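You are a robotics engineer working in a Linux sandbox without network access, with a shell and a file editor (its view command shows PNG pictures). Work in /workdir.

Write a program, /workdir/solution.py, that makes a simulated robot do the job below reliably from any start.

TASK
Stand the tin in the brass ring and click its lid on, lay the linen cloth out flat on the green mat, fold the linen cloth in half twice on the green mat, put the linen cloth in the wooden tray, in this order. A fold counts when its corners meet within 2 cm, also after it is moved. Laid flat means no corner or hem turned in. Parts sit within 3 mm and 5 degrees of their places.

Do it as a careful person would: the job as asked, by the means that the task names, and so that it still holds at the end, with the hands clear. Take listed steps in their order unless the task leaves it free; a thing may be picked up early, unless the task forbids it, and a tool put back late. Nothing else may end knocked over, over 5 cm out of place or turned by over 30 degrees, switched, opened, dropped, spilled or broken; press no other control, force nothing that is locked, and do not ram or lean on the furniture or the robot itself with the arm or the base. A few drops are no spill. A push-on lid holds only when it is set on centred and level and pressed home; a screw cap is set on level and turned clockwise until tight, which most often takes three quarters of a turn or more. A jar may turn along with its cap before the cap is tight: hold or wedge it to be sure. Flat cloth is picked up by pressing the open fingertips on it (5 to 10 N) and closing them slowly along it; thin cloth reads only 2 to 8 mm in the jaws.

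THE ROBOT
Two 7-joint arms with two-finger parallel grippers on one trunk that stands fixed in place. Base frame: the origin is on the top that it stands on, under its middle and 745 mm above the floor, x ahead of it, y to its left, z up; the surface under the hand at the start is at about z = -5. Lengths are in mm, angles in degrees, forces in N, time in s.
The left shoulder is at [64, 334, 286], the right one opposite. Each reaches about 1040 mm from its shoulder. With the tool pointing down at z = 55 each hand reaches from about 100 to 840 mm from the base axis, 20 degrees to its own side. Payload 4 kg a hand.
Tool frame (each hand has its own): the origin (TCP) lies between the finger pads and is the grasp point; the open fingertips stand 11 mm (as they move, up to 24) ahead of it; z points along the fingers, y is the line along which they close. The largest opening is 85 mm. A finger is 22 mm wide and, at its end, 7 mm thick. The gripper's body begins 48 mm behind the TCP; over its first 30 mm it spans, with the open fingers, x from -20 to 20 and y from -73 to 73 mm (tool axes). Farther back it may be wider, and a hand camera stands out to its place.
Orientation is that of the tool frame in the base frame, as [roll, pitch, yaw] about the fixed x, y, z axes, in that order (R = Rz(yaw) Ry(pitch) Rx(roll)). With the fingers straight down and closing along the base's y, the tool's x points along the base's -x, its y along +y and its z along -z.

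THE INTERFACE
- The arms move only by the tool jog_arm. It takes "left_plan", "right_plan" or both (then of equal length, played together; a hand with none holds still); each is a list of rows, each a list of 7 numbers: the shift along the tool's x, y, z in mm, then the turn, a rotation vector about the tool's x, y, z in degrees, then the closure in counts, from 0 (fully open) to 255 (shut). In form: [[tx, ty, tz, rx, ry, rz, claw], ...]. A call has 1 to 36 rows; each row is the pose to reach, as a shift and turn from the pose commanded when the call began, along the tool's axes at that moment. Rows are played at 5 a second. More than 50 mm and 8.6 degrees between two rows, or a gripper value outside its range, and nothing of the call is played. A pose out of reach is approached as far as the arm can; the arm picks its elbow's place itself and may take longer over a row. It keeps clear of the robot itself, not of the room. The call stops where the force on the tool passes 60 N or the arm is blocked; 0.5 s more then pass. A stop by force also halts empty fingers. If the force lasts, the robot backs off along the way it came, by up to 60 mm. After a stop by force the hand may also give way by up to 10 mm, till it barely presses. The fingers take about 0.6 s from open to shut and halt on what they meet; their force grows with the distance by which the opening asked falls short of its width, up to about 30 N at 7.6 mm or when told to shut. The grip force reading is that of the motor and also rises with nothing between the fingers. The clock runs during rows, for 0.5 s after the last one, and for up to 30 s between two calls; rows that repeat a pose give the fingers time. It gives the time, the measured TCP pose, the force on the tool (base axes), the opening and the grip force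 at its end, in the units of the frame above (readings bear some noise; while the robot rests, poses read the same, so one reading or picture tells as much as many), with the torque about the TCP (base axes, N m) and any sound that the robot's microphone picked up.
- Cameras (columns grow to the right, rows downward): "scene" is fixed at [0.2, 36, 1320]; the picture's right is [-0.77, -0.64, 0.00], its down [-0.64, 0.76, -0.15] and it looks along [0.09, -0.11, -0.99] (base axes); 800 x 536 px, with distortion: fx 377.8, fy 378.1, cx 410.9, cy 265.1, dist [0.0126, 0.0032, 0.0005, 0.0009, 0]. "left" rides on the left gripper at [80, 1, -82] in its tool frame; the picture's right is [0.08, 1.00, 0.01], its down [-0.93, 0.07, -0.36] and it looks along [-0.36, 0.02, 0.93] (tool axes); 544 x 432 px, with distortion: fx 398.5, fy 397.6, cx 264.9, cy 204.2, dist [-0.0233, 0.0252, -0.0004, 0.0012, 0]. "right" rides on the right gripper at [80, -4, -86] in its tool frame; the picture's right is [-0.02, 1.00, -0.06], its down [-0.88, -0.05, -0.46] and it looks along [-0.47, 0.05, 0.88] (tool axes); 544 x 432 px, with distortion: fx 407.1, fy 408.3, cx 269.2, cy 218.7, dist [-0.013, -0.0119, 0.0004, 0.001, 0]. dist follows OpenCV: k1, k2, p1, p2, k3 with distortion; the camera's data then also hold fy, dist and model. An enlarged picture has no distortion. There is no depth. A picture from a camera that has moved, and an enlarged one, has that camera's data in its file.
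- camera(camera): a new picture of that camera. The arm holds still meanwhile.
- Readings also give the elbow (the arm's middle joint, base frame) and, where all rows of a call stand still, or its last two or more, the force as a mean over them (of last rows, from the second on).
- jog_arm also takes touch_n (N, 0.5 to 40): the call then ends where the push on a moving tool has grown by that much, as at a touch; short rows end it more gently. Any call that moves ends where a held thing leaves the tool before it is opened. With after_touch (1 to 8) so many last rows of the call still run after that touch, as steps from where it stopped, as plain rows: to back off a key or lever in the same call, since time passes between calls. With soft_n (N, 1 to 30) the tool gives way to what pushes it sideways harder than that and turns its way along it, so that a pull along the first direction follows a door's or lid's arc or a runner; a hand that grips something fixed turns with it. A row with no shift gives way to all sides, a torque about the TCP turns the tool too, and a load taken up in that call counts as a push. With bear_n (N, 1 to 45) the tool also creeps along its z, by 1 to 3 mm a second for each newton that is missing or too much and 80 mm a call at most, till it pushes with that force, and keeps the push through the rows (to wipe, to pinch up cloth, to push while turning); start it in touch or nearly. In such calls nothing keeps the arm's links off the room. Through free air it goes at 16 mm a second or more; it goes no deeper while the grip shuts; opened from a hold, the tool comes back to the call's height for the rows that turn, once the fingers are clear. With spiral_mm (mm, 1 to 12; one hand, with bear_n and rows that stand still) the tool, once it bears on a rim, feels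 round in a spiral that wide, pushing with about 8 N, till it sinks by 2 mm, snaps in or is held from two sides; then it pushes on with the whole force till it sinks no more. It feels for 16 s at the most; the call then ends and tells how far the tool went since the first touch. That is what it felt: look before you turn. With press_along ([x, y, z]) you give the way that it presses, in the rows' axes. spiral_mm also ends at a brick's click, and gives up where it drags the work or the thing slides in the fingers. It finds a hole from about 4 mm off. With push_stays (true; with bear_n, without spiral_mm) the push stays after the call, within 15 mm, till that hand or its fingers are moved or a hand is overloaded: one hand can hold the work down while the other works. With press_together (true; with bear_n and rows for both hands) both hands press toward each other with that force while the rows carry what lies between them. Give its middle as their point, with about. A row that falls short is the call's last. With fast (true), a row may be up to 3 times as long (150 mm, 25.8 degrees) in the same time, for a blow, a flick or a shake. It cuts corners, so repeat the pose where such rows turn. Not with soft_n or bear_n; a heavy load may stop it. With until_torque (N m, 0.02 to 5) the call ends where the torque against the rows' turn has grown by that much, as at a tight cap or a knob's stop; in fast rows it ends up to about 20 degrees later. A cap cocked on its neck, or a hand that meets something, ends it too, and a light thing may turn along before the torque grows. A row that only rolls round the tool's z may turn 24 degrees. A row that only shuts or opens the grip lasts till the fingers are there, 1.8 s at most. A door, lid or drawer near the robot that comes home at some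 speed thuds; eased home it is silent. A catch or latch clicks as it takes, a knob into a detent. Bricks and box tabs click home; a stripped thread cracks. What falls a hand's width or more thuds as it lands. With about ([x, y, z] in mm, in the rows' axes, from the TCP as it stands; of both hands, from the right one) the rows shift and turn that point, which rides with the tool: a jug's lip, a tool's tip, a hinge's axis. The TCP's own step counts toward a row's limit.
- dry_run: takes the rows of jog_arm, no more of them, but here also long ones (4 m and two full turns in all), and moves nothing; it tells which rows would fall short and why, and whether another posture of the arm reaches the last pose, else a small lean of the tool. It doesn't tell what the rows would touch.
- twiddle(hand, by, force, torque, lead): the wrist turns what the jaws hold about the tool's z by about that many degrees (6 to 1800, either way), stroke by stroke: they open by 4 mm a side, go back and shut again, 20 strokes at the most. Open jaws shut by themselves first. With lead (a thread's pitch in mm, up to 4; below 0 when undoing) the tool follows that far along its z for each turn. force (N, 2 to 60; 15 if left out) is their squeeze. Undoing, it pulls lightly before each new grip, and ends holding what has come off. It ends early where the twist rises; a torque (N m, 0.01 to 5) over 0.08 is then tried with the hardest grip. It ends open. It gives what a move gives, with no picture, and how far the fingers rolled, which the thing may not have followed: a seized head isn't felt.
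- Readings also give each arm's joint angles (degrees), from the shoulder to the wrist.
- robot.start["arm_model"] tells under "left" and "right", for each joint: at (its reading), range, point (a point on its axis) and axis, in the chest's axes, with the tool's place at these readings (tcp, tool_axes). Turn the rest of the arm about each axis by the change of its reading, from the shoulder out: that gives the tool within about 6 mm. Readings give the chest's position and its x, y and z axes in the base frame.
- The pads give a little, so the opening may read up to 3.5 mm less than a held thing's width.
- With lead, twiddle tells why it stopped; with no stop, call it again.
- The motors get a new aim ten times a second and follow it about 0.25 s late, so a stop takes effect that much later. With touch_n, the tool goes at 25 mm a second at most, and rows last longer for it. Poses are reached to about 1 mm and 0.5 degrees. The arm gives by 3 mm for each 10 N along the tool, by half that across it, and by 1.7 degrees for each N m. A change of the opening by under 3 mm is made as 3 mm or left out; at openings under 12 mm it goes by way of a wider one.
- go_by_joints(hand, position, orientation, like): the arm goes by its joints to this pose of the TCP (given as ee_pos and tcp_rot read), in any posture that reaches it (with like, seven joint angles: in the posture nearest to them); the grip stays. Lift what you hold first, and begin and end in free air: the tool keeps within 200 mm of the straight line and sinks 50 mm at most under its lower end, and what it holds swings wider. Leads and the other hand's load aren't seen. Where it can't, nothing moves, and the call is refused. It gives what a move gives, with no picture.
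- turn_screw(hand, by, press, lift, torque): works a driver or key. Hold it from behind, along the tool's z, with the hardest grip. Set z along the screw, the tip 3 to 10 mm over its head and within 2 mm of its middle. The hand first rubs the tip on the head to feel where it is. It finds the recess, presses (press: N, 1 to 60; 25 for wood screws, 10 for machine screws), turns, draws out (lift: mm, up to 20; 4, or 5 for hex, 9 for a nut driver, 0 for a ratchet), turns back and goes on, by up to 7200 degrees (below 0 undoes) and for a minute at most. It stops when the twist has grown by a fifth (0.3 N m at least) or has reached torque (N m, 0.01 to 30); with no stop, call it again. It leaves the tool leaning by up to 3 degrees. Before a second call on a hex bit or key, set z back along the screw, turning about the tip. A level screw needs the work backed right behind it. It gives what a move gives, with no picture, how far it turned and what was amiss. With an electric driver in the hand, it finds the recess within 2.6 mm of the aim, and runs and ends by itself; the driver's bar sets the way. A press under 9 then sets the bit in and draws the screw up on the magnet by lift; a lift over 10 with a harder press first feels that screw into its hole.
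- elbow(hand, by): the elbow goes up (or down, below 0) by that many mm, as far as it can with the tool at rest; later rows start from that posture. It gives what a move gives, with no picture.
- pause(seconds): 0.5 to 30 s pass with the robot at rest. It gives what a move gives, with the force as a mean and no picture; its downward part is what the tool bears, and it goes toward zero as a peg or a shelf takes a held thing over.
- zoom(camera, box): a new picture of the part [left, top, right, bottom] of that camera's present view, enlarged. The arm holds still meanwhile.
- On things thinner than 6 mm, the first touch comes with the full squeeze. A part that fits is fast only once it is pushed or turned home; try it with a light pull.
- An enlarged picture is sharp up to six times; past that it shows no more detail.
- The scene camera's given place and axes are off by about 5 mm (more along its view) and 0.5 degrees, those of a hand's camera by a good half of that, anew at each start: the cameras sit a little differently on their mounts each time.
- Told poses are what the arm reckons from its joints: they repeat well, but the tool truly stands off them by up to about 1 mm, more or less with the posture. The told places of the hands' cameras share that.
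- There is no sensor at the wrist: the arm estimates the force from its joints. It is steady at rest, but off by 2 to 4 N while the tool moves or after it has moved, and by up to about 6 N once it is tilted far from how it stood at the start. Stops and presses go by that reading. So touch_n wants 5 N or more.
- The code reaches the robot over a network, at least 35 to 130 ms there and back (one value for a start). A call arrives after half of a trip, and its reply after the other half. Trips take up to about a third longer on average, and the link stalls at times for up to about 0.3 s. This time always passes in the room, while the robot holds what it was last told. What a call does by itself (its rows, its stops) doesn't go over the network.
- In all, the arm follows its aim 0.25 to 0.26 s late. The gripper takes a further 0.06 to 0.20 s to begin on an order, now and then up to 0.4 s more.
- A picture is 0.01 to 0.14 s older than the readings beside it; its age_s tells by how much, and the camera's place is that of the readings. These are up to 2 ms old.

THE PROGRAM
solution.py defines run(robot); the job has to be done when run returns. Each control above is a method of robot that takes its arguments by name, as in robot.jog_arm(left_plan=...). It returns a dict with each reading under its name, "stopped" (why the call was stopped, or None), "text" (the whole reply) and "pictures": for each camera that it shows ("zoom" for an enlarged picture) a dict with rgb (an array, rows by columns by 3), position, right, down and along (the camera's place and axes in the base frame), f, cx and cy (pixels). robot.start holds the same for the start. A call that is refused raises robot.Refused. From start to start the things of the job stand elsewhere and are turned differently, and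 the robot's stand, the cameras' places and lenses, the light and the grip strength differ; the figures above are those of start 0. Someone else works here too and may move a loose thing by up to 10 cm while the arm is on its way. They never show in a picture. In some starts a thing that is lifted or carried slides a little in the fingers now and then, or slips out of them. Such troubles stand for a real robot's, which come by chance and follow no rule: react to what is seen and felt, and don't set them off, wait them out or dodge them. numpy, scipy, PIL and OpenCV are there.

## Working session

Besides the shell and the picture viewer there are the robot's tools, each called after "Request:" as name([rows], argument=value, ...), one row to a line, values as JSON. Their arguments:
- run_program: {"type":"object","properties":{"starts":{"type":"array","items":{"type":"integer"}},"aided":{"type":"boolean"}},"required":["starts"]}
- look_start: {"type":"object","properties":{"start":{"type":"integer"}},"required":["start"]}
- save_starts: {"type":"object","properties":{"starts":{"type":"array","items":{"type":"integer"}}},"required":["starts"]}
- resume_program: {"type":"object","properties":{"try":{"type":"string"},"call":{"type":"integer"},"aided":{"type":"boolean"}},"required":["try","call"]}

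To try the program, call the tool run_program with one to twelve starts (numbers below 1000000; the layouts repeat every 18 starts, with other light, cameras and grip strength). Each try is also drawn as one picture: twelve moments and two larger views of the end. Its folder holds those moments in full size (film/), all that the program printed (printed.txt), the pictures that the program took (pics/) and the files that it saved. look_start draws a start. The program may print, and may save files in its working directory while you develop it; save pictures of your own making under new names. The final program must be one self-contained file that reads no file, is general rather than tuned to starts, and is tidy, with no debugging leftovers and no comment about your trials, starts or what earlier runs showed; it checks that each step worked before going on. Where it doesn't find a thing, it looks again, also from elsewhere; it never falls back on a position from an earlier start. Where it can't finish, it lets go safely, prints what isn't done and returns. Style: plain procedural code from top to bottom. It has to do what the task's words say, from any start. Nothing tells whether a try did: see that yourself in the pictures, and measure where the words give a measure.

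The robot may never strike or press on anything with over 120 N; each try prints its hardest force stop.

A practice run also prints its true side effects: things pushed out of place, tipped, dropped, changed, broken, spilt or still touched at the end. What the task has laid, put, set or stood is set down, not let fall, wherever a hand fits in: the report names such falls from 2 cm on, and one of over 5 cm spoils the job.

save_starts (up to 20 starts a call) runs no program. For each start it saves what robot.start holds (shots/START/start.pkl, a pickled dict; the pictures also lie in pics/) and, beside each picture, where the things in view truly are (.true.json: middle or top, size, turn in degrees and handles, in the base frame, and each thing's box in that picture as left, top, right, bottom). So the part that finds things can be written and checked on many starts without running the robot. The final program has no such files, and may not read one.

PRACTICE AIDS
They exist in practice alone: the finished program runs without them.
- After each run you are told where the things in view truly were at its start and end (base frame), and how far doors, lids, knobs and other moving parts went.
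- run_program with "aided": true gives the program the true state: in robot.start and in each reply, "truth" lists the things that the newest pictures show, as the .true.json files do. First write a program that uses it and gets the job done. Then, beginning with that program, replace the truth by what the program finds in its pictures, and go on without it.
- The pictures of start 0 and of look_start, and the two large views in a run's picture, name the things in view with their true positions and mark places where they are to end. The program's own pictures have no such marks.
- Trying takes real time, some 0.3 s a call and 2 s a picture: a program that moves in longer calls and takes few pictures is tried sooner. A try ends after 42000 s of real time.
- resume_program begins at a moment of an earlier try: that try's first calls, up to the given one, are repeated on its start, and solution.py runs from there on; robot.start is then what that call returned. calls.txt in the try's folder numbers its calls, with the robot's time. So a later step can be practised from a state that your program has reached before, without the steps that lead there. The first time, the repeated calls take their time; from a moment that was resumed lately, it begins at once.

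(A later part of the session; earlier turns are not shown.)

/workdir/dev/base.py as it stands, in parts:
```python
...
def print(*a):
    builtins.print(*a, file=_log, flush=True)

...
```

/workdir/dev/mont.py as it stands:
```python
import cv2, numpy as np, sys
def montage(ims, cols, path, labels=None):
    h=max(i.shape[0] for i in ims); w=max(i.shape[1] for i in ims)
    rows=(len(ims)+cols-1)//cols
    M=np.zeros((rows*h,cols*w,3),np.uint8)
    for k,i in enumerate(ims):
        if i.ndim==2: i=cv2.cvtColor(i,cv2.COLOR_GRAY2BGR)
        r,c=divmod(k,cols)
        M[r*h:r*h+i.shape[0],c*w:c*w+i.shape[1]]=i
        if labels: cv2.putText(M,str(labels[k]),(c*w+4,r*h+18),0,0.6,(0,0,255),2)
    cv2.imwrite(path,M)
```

```bash
cd /workdir; cat src/d_clothsee.py; cat src/z_dev.py; cat dev/lib.py
```

```text
# ---------------------------------------------------------------- seeing the cloth

def circle(middle, radius, z):
    return lifted(np.asarray(middle) + radius * way(np.arange(0, 360, 20)), z)


def open_mat(view):
    """The cells of a plan view in which nothing but the mat or the cloth can show."""
    z0, picture = S['z0'], view['picture']
    free = covered(view, [spot(*corner) for corner in product((S['end'], S['far end']), (0, S['back'] - S['front']))])
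    tray = corners_of(*S['tray'])
    trunk = circle([0, 0], 58, z0), circle([-60, 0], 58, z0), circle([10, 0], 62, z0 + 90), circle([-30, 0], 40, 350)
    hiding = [[lifted(tray, z0), lifted(tray, z0 + TRAY_RIM + 2)], trunk]
    hiding += [[circle(foot, 76, z0), circle(foot, 62, 330)] for foot in FOOT.values()]
    for body in hiding:
        free &= ~covered(view, shadow(picture, np.vstack(body), z0))
    return grown(free & view['seen'], -4)


def find_stripes(picture, middle, contrast):
    """Points on the cloth's blue stripes, wherever it lies, or None."""
    view = plan_view(picture, middle, 400, S['z0'] + 12)
    blue = blur(view['colour'][..., 2] - view['colour'][..., 0], 1)
    light = view['colour'][..., 2]
    thin = cv2.morphologyEx(blue, cv2.MORPH_TOPHAT, cv2.getStructuringElement(cv2.MORPH_ELLIPSE, (13, 13)))
    dark = cv2.morphologyEx(view['colour'][..., 0], cv2.MORPH_BLACKHAT, np.ones((13, 13)))
    stripes = grown(view['seen'], -8) & (np.minimum(thin, dark) > contrast)
    stripes &= light > np.median(light[view['seen']]) + .05
    stripes &= cv2.morphologyEx(light, cv2.MORPH_BLACKHAT, np.ones((13, 13))) < 2 * thin
    lines = stripes & (blur(stripes, 5) > .12)
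    if blur(stripes, 35).max() < .02 or not lines.any():
        return None
    labels = ndimage.label(grown(lines, 22))[0]
    return view['grid'][stripes & (labels == np.argmax(np.bincount(labels[stripes])[1:]) + 1)]


def mat_view(picture, earlier=None):
    """A plan view of the place of work. A further picture only fills in what the earlier view did not show."""
    view = plan_view(picture, spot(S['work'], -175), 400, S['z0'] + 2)
    view['free'] = open_mat(view)
    if earlier is not None:
        cast = np.median((earlier['colour'] - view['colour'])[earlier['free'] & view['free']], axis=0)
        view['colour'] = np.where(earlier['free'][..., None], earlier['colour'], view['colour'] + cast)
        view.update(picture=earlier['picture'], seen=view['seen'] | earlier['seen'],
                    free=view['free'] | earlier['free'])
    return view


def find_cloth(view):
    """The cloth's shape where it lies on the open mat, or None."""
    free = view['free']
    green = blur(view['colour'] @ GREEN, .6)
    top = np.percentile(green[free], 90)
    values, cut = np.clip(green[free], top - .45, top), top - .12
    for _ in range(8):
        if not (values < cut).any():
            return None
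        cut = (np.median(values[values < cut]) + np.median(values[values >= cut])) / 2
    pale = grown(grown(free & (green < cut), -2), 2)
    core = largest(grown(pale, -7))
    if core.sum() < 3000:
        return None
    mask = ndimage.binary_fill_holes(largest(pale & grown(core, 30)))
    red = view['colour'][..., 0]
    if np.median(red[mask & ~grown(mask, -9)]) - np.median(red[free & grown(mask, 9) & ~mask]) < .2:
        return None
    edge = outline(view, mask)
    blue = blur(view['colour'][..., 2] - view['colour'][..., 0], 1.2)
    slope = (cv2.Sobel(blue, cv2.CV_32F, 1, 0) + 1j * cv2.Sobel(blue, cv2.CV_32F, 0, 1)) * grown(mask, -4)
    cloth = dict(view, mask=mask, edge=edge, hidden=~grown(free, -3)[cells(view, edge)],
                 middle=view['grid'][mask].mean(0), stripes=-slope ** 2)
    stripes = (blur(cloth['stripes'].real, 10) + 1j * blur(cloth['stripes'].imag, 10))[cells(view, edge)]
    along = (np.roll(edge, -10, 0) - np.roll(edge, 10, 0)) @ [1, 1j]
    cloth['with the weave'] = np.exp(-(wrap(np.degrees(np.angle(along) - np.angle(stripes) / 2), 90) / 12) ** 2 / 2)
    cloth['tips'] = find_tips(cloth)
    return cloth


def find_cloth_in_bay(picture):
    """The cloth's outline against the wood of the tray's large bay, or None."""
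    middle, angle, size = S['bay']
    view = plan_view(picture, middle, 170, S['z0'] + TRAY_FLOOR + 3)
    bay, blue = covered(view, corners_of(middle, angle, size + 4)) & view['seen'], view['colour'][..., 2]
    wood, linen = np.percentile(blue[bay], [12, 60])
    if linen - wood < .4:
        return None
    edge = outline(view, grown(grown(bay & (blue > .35 * wood + .65 * linen), -2), 2))
    return dict(view, edge=edge, hidden=~grown(bay, -2)[cells(view, edge)])


def fit_line(points):
    """A line through points: its middle, its direction and the points' mean distance from it."""
    middle = points.mean(0)
    _, spread, axes = np.linalg.svd(points - middle, full_matrices=False)
    return middle, axes[0] * np.sign(axes[0] @ (points[-1] - points[0]) + 1e-9), spread[1] / np.sqrt(len(points))


def crossing(first, second):
    return first[0] + first[1] * cross(second[0] - first[0], second[1]) / (cross(first[1], second[1]) + 1e-9)


def stripe_order(cloth, part):
    """How far the stripes in a part of the cloth all run the same way (0 to 1)."""
    return abs(cloth['stripes'][part].sum()) / (np.abs(cloth['stripes'][part]).sum() + 1e-9)


def find_tips(cloth):
    """The points of the outline, each with a measure of how much it looks like one of the cloth's own corners."""
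    edge, count = cloth['edge'], len(cloth['edge'])

    def bend(near, far):
        before, after = np.roll(edge, near, 0) - np.roll(edge, far, 0), np.roll(edge, -far, 0) - np.roll(edge, -near, 0)
        return np.degrees(np.arctan2(cross(before, after), (before * after).sum(1)))

    tips = []
    for i in np.flatnonzero((bend(0, 9) == ndimage.maximum_filter1d(bend(0, 9), 25, mode='wrap')) & (bend(3, 16) > 35)):
        if cloth['hidden'][(i + np.arange(-8, 9)) % count].any():
            continue
        sides = [fit_line(edge[(i + sign * np.arange(4, 34)) % count]) for sign in (1, -1)]
        angle = max((heading(sides[1][1]) - heading(sides[0][1]) + 60) % 360 - 60, 0)
        inner = edge[i] + way(heading(sides[0][1]) + angle / 2) * 12
        near = covered(cloth, circle(inner, 30, 0)[:, :2])
        order, weave = stripe_order(cloth, near), np.degrees(np.angle(cloth['stripes'][near].sum())) / 2
        skew = max(abs(wrap(heading(side[1]) - weave, 90)) for side in sides)
        blunt = length(crossing(*sides) - edge[i])
        bent = max(side[2] for side in sides)
        faults = [(angle - 90) / 18, skew / 14, bent / 1.3, max(blunt - 2, 0) / 2.5, (1 - order) / .35]
        tips.append(dict(index=i, at=edge[i], corner=float(np.exp(-np.square(faults).sum() / 2))))
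    return tips


def four_sides(cloth):
    """The corners of the quadrangle that fits the outline, and how far that strays from its sides and each corner."""
    edge = cloth['edge']
    angle = cv2.minAreaRect(np.float32(edge))[2]
    ends = [np.argmax(edge @ way(angle + 45 + 90 * k)) for k in range(4)]
    runs = [edge[(a + np.arange(max((b - a) % len(edge), 20))) % len(edge)][6:-6]
            for a, b in zip(ends, np.roll(ends, -1))]
    lines = [fit_line(run) for run in runs]
    corners = np.array([crossing(lines[k - 1], lines[k]) for k in range(4)])
    wavy = max(np.abs(cross(run - line[0], line[1])).max() for run, line in zip(runs, lines))
    blunt = ((corners - edge[ends]) * way(angle + 45 + 90 * np.arange(4))).sum(1)
    return corners, wavy, blunt


def tips_of(cloth, corners):
    """The points of the outline that stand out farthest toward these corners."""
    return np.array([cloth['edge'][np.argmax(cloth['edge'] @ (corner - corners.mean(0)))] for corner in corners])


def side_lengths(corners):
    return np.linalg.norm(np.roll(corners, -1, 0) - corners, axis=1)


def hem_beyond(picture, point, outward):
    """How far beyond a point the cloth ends, going by the step in the blue light, in which its stripes hardly show."""
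    along, out = np.arange(-12, 13.)[:, None, None], np.arange(-22, 22, .5)
    colour, seen = sample(picture, point + along * way(heading(outward) + 90) + out[:, None] * outward, S['z0'] + 2)
    return out[(ndimage.gaussian_filter1d(np.exp(colour[..., 2]), 3, axis=1, order=1) * seen).sum(0).argmin()]


def stripe_end(stripes, row):
    """The row and column where a stripe, followed toward the first column, stops or jogs onto a lower layer."""
    track, level = [], []
    for column in range(70, -1, -1):
        first = max(round(row) - 4, 0)
        near = stripes[first:first + 9, column]
        row = first + np.average(np.arange(len(near)), weights=np.maximum(near - .4 * near.max(), 1e-9))
        track.append(row)
        level.append(near.max())
        if column < 50 and (abs(row - track[-5] - (track[-5] - track[-17]) / 3) > 1.5 or level[-1] < .4 * level[-4]):
            break
    return np.mean(track[-9:-4]), column


def top_layer_short(cloth, corners):
    """How far the top layer ends short of the first of these corners, going by its nearest stripes."""
    sides, ticks = np.array([unit(corners[k] - corners[0]) for k in (1, 3)]), np.arange(125.)
    colour, _ = sample(cloth['picture'], corners[0] + np.stack(np.meshgrid(ticks, ticks), -1) @ sides, cloth['z'])
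    blue = blur(colour[..., 2] - 1.5 * colour[..., 0], 1)
    blue = max(blue, blue.T, key=lambda image: np.abs(np.diff(image[20:, 20:], axis=0)).sum())
    stripes = ndimage.white_tophat(blue, (13, 1))
    profile, spacing = stripes[:, 46:54].mean(1), S['side'] / 11.6
    rows = 10 + find_peaks(profile[10:], height=.3 * np.percentile(profile[12:], 96), distance=15)[0][:3]
    if len(rows) < 2:
        return spacing
    rows, ends = np.transpose([stripe_end(stripes, row) for row in rows])
    log('NOTE', 'stripes', rows, ends)
    short = max(np.median(ends) - 1, ends[:2].mean()), rows[0] - 24, 3 * (rows[1] - rows[0] - spacing)
    return length(np.maximum(short, 0))


def look_at_cloth(aim, height):
    """The cloth on the mat as seen from above, or None. If a part of it is out of view, look there too."""
    park('left')
    log_tag('cloth')
    cloth = None
    for _ in range(3):
        cloth = find_cloth(mat_view(look_at(aim, height), cloth))
        if cloth is None:
            break
        unseen = ~grown(cloth['seen'], -9)[cells(cloth, cloth['edge'])]
        if not unseen.any():
            break
        aim = aim + unit(cloth['edge'][unseen].mean(0) - aim) * 80
    log_cloth(cloth)
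    return cloth


import sys, pickle, time, os
_log = open('log.txt', 'a') if not os.environ.get('OFFLINE') else sys.stdout
_t0 = time.time(); LIMIT = 5400
def log(*a):
    if not os.environ.get('QUIET'): print(*[np.round(x, 1).tolist() if isinstance(x, np.ndarray) else round(float(x), 2) if isinstance(x, (float, np.floating)) else x for x in a], file=_log, flush=True)
def log_reply():
    r = S['reply']
    extra = {k: v for k, v in r.items() if not k.startswith(('left_', 'right_', 'chest')) and k not in ('text', 'clock', 'truth', 'pictures') and v and 'joints allow' not in k and not k.startswith('stopped in')}
    if extra and not (len(extra) == 1 and 'as much as was asked' in str(extra)): log('   !', r['clock'], str(extra)[:260])
def log_hand(tag, *hands):
    r = S['reply']
    for h in hands or HANDS:
        log(tag, h[0], 't', r['clock'], 'rt %.0f' % (time.time() - _t0), 'call', S['robot'].calls, pose(h), 'F', r[h + '_ft_force'], 'w', r[h + '_width'], r[h + '_grip_force'], 'J', np.round(r[h + '_joint angles']).astype(int).tolist())
def log_shot(shot, reply):
    S['n'] = S.get('n', 0) + 1
    S['truth'] = reply.get('truth', [])
    state = {k: v for k, v in S.items() if k not in ('robot', 'mount', 'reply')}
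    state['mount'] = {k: v for k, v in S['mount'].items() if k != 'rgb'}; state['reply'] = {k: v for k, v in S['reply'].items() if k != 'pictures'}
    pickle.dump(dict(pic=shot, tag=S.get('tag', ''), S=state, call=S['robot'].calls, last=dict(truth=S['truth'])), open('snap%02d.pkl' % S['n'], 'wb'))
    log('  snap', S['n'], S.get('tag', ''), 'call', S['robot'].calls, 't', S['reply']['clock'])
def log_tag(t): S['tag'] = t
def truth(name, key='centre'):
    for t in S.get('truth', []):
        if t['name'] == name and key in t: return t
def log_truth(*names):
    for n in names:
        t = truth(n)
        if t: log('    TRUE', n, {k: v for k, v in t.items() if k not in ('name', 'box', 'corners')})
class Counted:
    def __init__(self, robot): self.robot = robot; self.calls = 0; self.start = robot.start; self.Refused = robot.Refused
    def __getattr__(self, name):
        def call(**kw):
            self.calls += 1
            if time.time() - _t0 > LIMIT: raise RuntimeError('dev time limit')
            return getattr(self.robot, name)(**kw)
        return call
def resume(robot, path):
    S.update(pickle.load(open(path, 'rb'))['S']); S['robot'] = Counted(robot); S['n'] = 0; S.setdefault('clearest', {}); S.setdefault('snags', []); S.setdefault('stripe order', 1)
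    r = S['reply'] = robot.start if 'left_width' in robot.start else S['robot'].pause(seconds=.5)
    S['claw'] = {h: (255 if r[h + '_width'] < 10 else claw(r[h + '_width'] - 12) if r[h + '_grip_force'] > 10 else claw(round(r[h + '_width']))) for h in HANDS}
    S['pressed'] = {h: 0 for h in HANDS}
def uv(p): return [round(float(np.dot(p[:2], S['u']) - S['work'])), round(float(np.dot(p[:2], S['v']) - S['front']))] + [round(z - S['z0']) for z in p[2:]]
def log_cloth(cloth):
    t = truth('linen cloth')
    if t: log('CLOTH', t['lies_open'], 'top', round(t['top_z'] - S['z0']), [uv(p) for p in t['own_corners']])
    if t and cloth is not None and t['lies_open'] > .85:
        P = np.array(t['own_corners']); P = np.array([P[np.argmin(np.linalg.norm(P[:, :2] - k, axis=1))] for k in four_sides(cloth)[0]])
        log('   true', side_lengths(P[:, :2]).round(), 'skew %.0f' % skew_of(P[:, :2]), 'z', (P[:, 2] - S['z0']).round())
    if cloth is not None:
        c, wavy, blunt = four_sides(cloth)
        log('   seen', side_lengths(tips_of(cloth, c)).round(), 'skew %.0f %.0f' % (skew_of(c), skew_of(tips_of(cloth, c))), 'wavy %.1f blunt %.1f' % (wavy, blunt.max()), 'hidden', cloth['hidden'].sum(), [uv(p) for p in c])
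def log_peek(cam):
    if cam == "scene": return log_zoom(tip_place(pose("left")), 200, 150)
    S['truth'] = S['robot'].camera(camera=cam).get('truth', []); log_cloth(None)
def fake_state(robot, st):
    import json
    T = sum([json.load(open(f'/workdir/shots/{st}/pics/000_{c}.true.json'))['things'] for c in ('scene', 'left', 'right')], [])
    class R: start = pickle.load(open(f'/workdir/shots/{st}/start.pkl', 'rb'))
    wake_up(R); S['robot'] = Counted(robot); r = S['reply'] = S['robot'].pause(seconds=.5)
    S['claw'] = {h: claw(round(r[h + '_width'])) for h in HANDS}
    m = [t for t in T if t['name'] == 'green mat'][0]; t = T[0]; b = [t for t in T if t['name'] == 'wooden tray' and 'top' in t][0]
    u, v = way(m['yaw']), way(m['yaw'] - 90); c = np.array(m['top'][:2])
    S.update({'u': u, 'v': v, 'front': c @ v + 340, 'back': c @ v - 340, 'end': c @ u - 480, 'far end': c @ u + 480, 'z0': m['top'][2], 'tray': (np.array(t['centre'][:2]), t['yaw'], np.array(t['size'][:2])), 'bay': (np.array(b['top'][:2]), b['yaw'], np.array(b['size']))})
    S['work'] = max((corners_of(*S['tray']) @ S['u']).max() + 195, FOOT['right'] @ S['u'] - 50)
def log_zoom(c, rad=230, z=0):
    if 'scene' not in S: S['scene'] = {k: v for k, v in S['robot'].camera(camera='scene')['pictures']['scene'].items() if k != 'rgb'}
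    px = project(S['scene'], circle(c, rad, z)); lo = np.maximum(px.min(0), 0); hi = np.minimum(px.max(0), [800, 536])
    S['truth'] = S['robot'].zoom(camera='scene', box=[int(lo[0]), int(lo[1]), int(hi[0]), int(hi[1])]).get('truth', []); log_cloth(None)
def log_gap(square):
    t = truth('linen cloth')
    if not t: return None
    P = np.array(t['own_corners']); D = np.linalg.norm(P[:, None] - P, axis=-1)
    return round(D.max()) if square or t['lies_open'] < .35 else round(np.sort(D, 1)[:, 1].max())
def log_heights(front):
    t = truth('linen cloth')
    if t: P = np.array(t['own_corners']); return [round(P[np.argmin(np.linalg.norm(P[:, :2] - k, axis=1)), 2] - S['z0']) for k in front]
def log_corner(cloth, out, tag):
    if cloth is None: return
    c = four_sides(cloth)[0]; xy = c[np.argmax(c @ out)]; d = unit(xy - c.mean(0))
    for name, h, lean in (('outside', 170, -35),):
        log_tag(tag + name)
        try: look_at(xy - d * 20, h, 0, d * lean)
        except GiveUp: log('no view', name)
import os,glob,json,sys
os.environ['OFFLINE']='1'
sys.path.insert(0,'/workdir/dev')
from mont import montage
for _f in sorted(glob.glob('/workdir/src/*.py')): exec(compile(open(_f).read(),_f,'exec'))
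def things(st):
    return sum([json.load(open(f'/workdir/shots/{st%18}/pics/000_{c}.true.json'))['things'] for c in('scene','left','right')],[])+[dict(name='green mat',top=[240,153,-4],size=[960,680],yaw=102)]
def thing(st,name,key='centre'): return [t for t in things(st) if t['name']==name and key in t][0]
def load(f):
    d=pickle.load(open(f,'rb')); S.update(d['S']); pic=d['pic']
    for k in ('position','right','down','along'): pic[k]=np.asarray(pic[k],float)
    if 'pose' not in pic and d.get('cam')=='right':
        S['reply']=d['last']; S['claw']={'left':0,'right':0}; pic['pose']=pose('right')
    d['start']=int(f.split('start')[1].split('/')[0]); d['label']=f.split('start')[1].replace('/snap',' ')[:-4]
    return d
def snaps(pat,tags=None):
    for f in sorted(glob.glob(f'/workdir/runs/{pat}/snap*.pkl')):
        d=load(f)
        if tags is None or d['tag'] in tags.split(','): yield d
def bgr(view): return np.uint8(np.clip(np.exp(view['colour'])-8,0,255))[...,::-1].copy()
_fc=find_cloth
def find_cloth(pic,middle=None): return _fc(pic if middle is None else mat_view(pic))
```

```bash
cd /workdir; cat > dev/pv.py <<'E'
import sys,glob,cv2,os
sys.path.insert(0,'/workdir/dev')
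from mont import montage
run,cols,w=sys.argv[1],int(sys.argv[2]),int(sys.argv[3]); sel=sys.argv[4]
fs=sorted(glob.glob(f'/workdir/runs/{run}/pics/*_right.png'),key=lambda f:int(os.path.basename(f).split('_')[0]))
num=lambda f:int(os.path.basename(f).split('_')[0])
if ':' in sel:
    a,b,*st=sel.split(':'); keep=[f for k,f in enumerate(fs) if int(a)<=num(f)<=int(b) and num(f)-num(fs[k-1])>3]; keep=keep[::int(st[0])] if st else keep
else: keep=[f for f in fs if str(num(f)) in sel.split(',')]
montage([cv2.resize(cv2.imread(f),(w,w*432//544),interpolation=cv2.INTER_AREA) for f in keep],cols,sys.argv[5] if len(sys.argv)>5 else '/workdir/out/m1.png',[num(f) for f in keep]); print(len(keep))
E
python3 dev/pv.py 102_start1002 10 190 130:1600; python3 dev/pv.py 102_start1003 10 190 130:1600 out/m2.png
```

```text
83
75
```

View /workdir/out/m1.png

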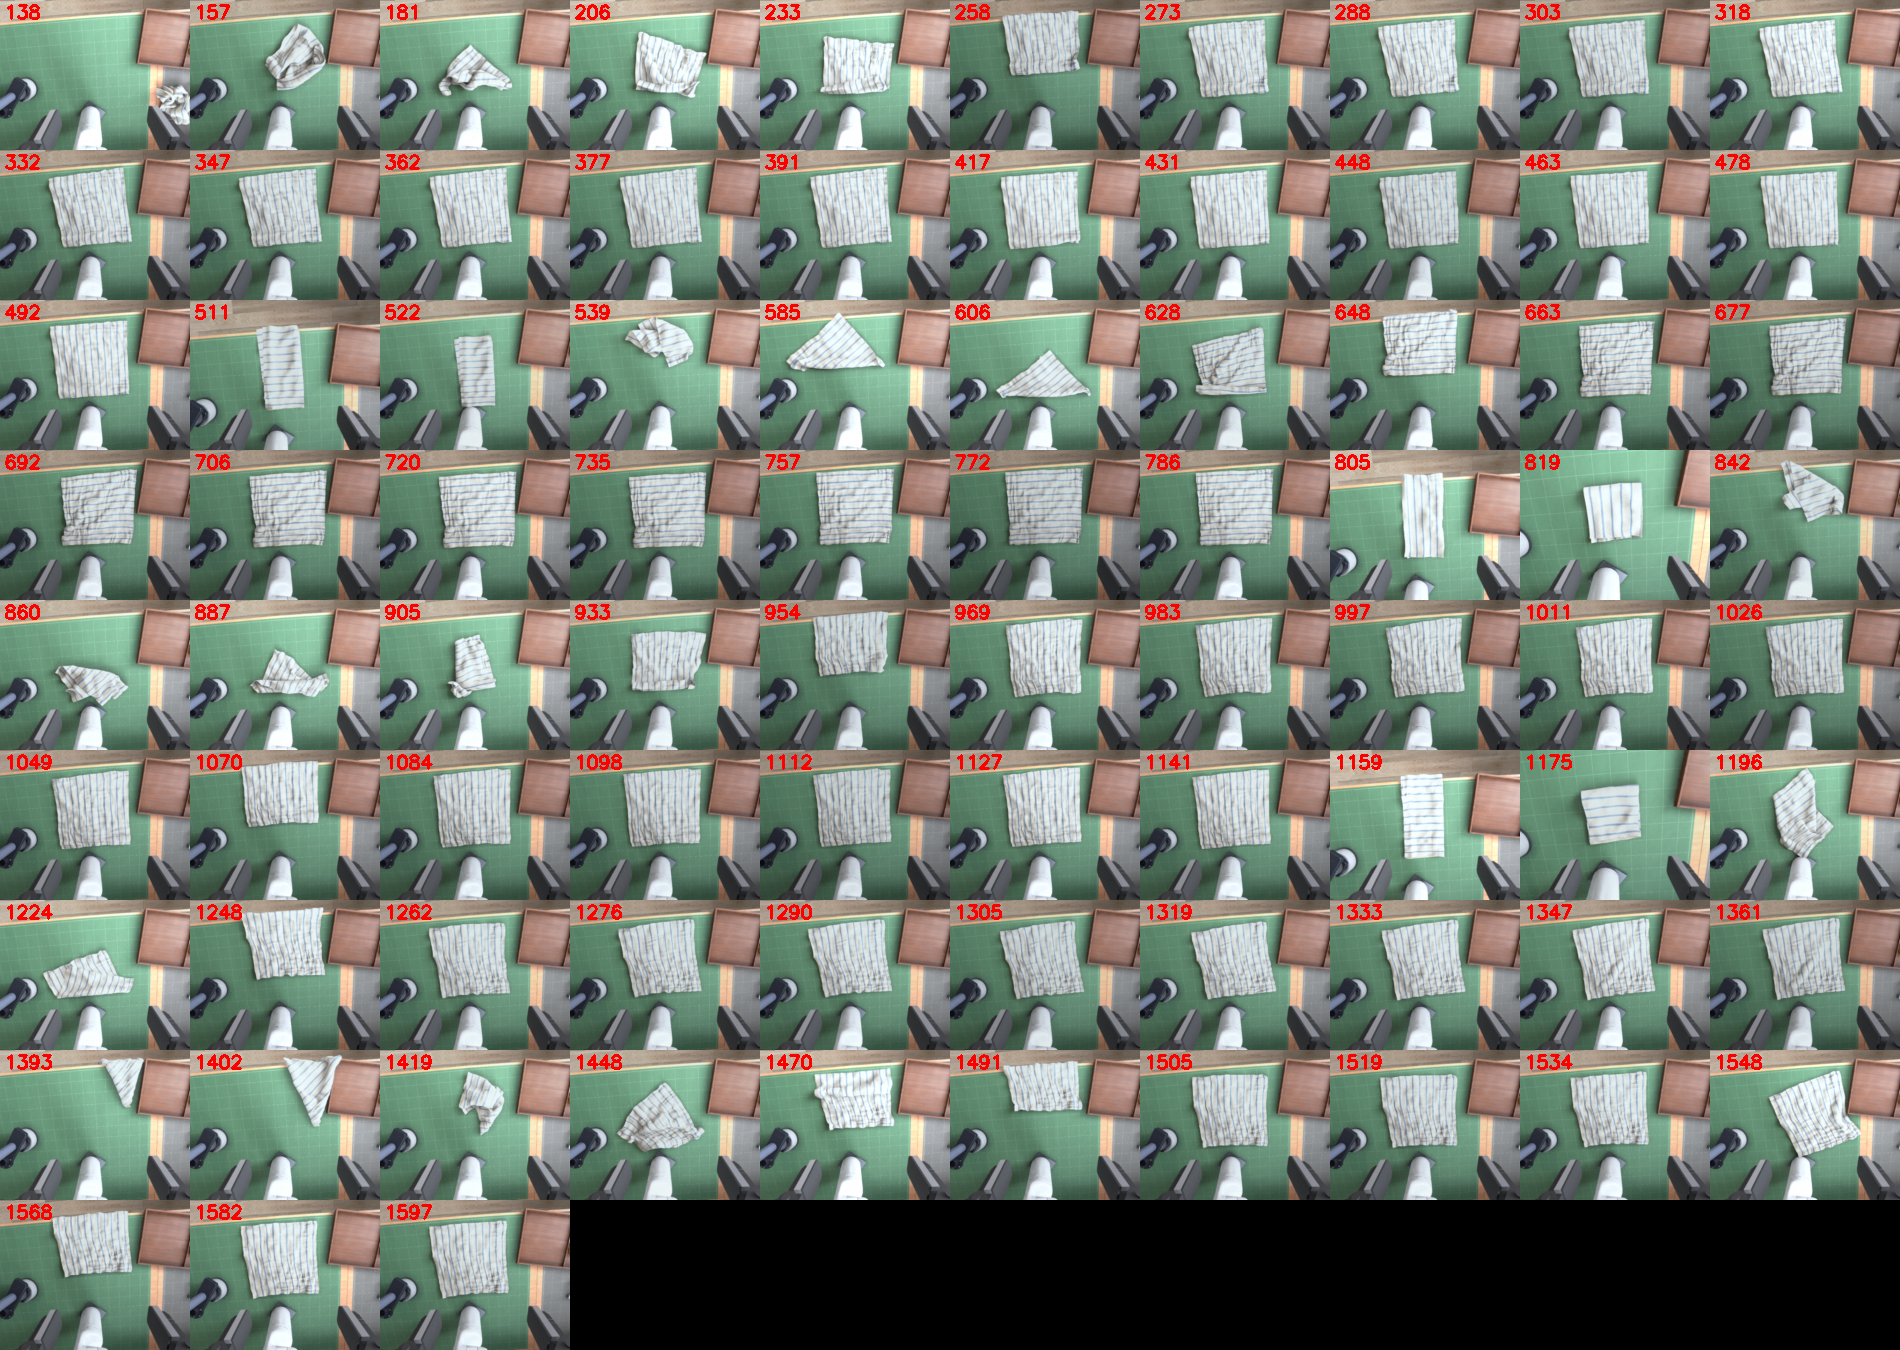

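```bash
cd /workdir; python3 dev/pv.py 102_start1002 11 170 1600:3100
```

```text
92
```

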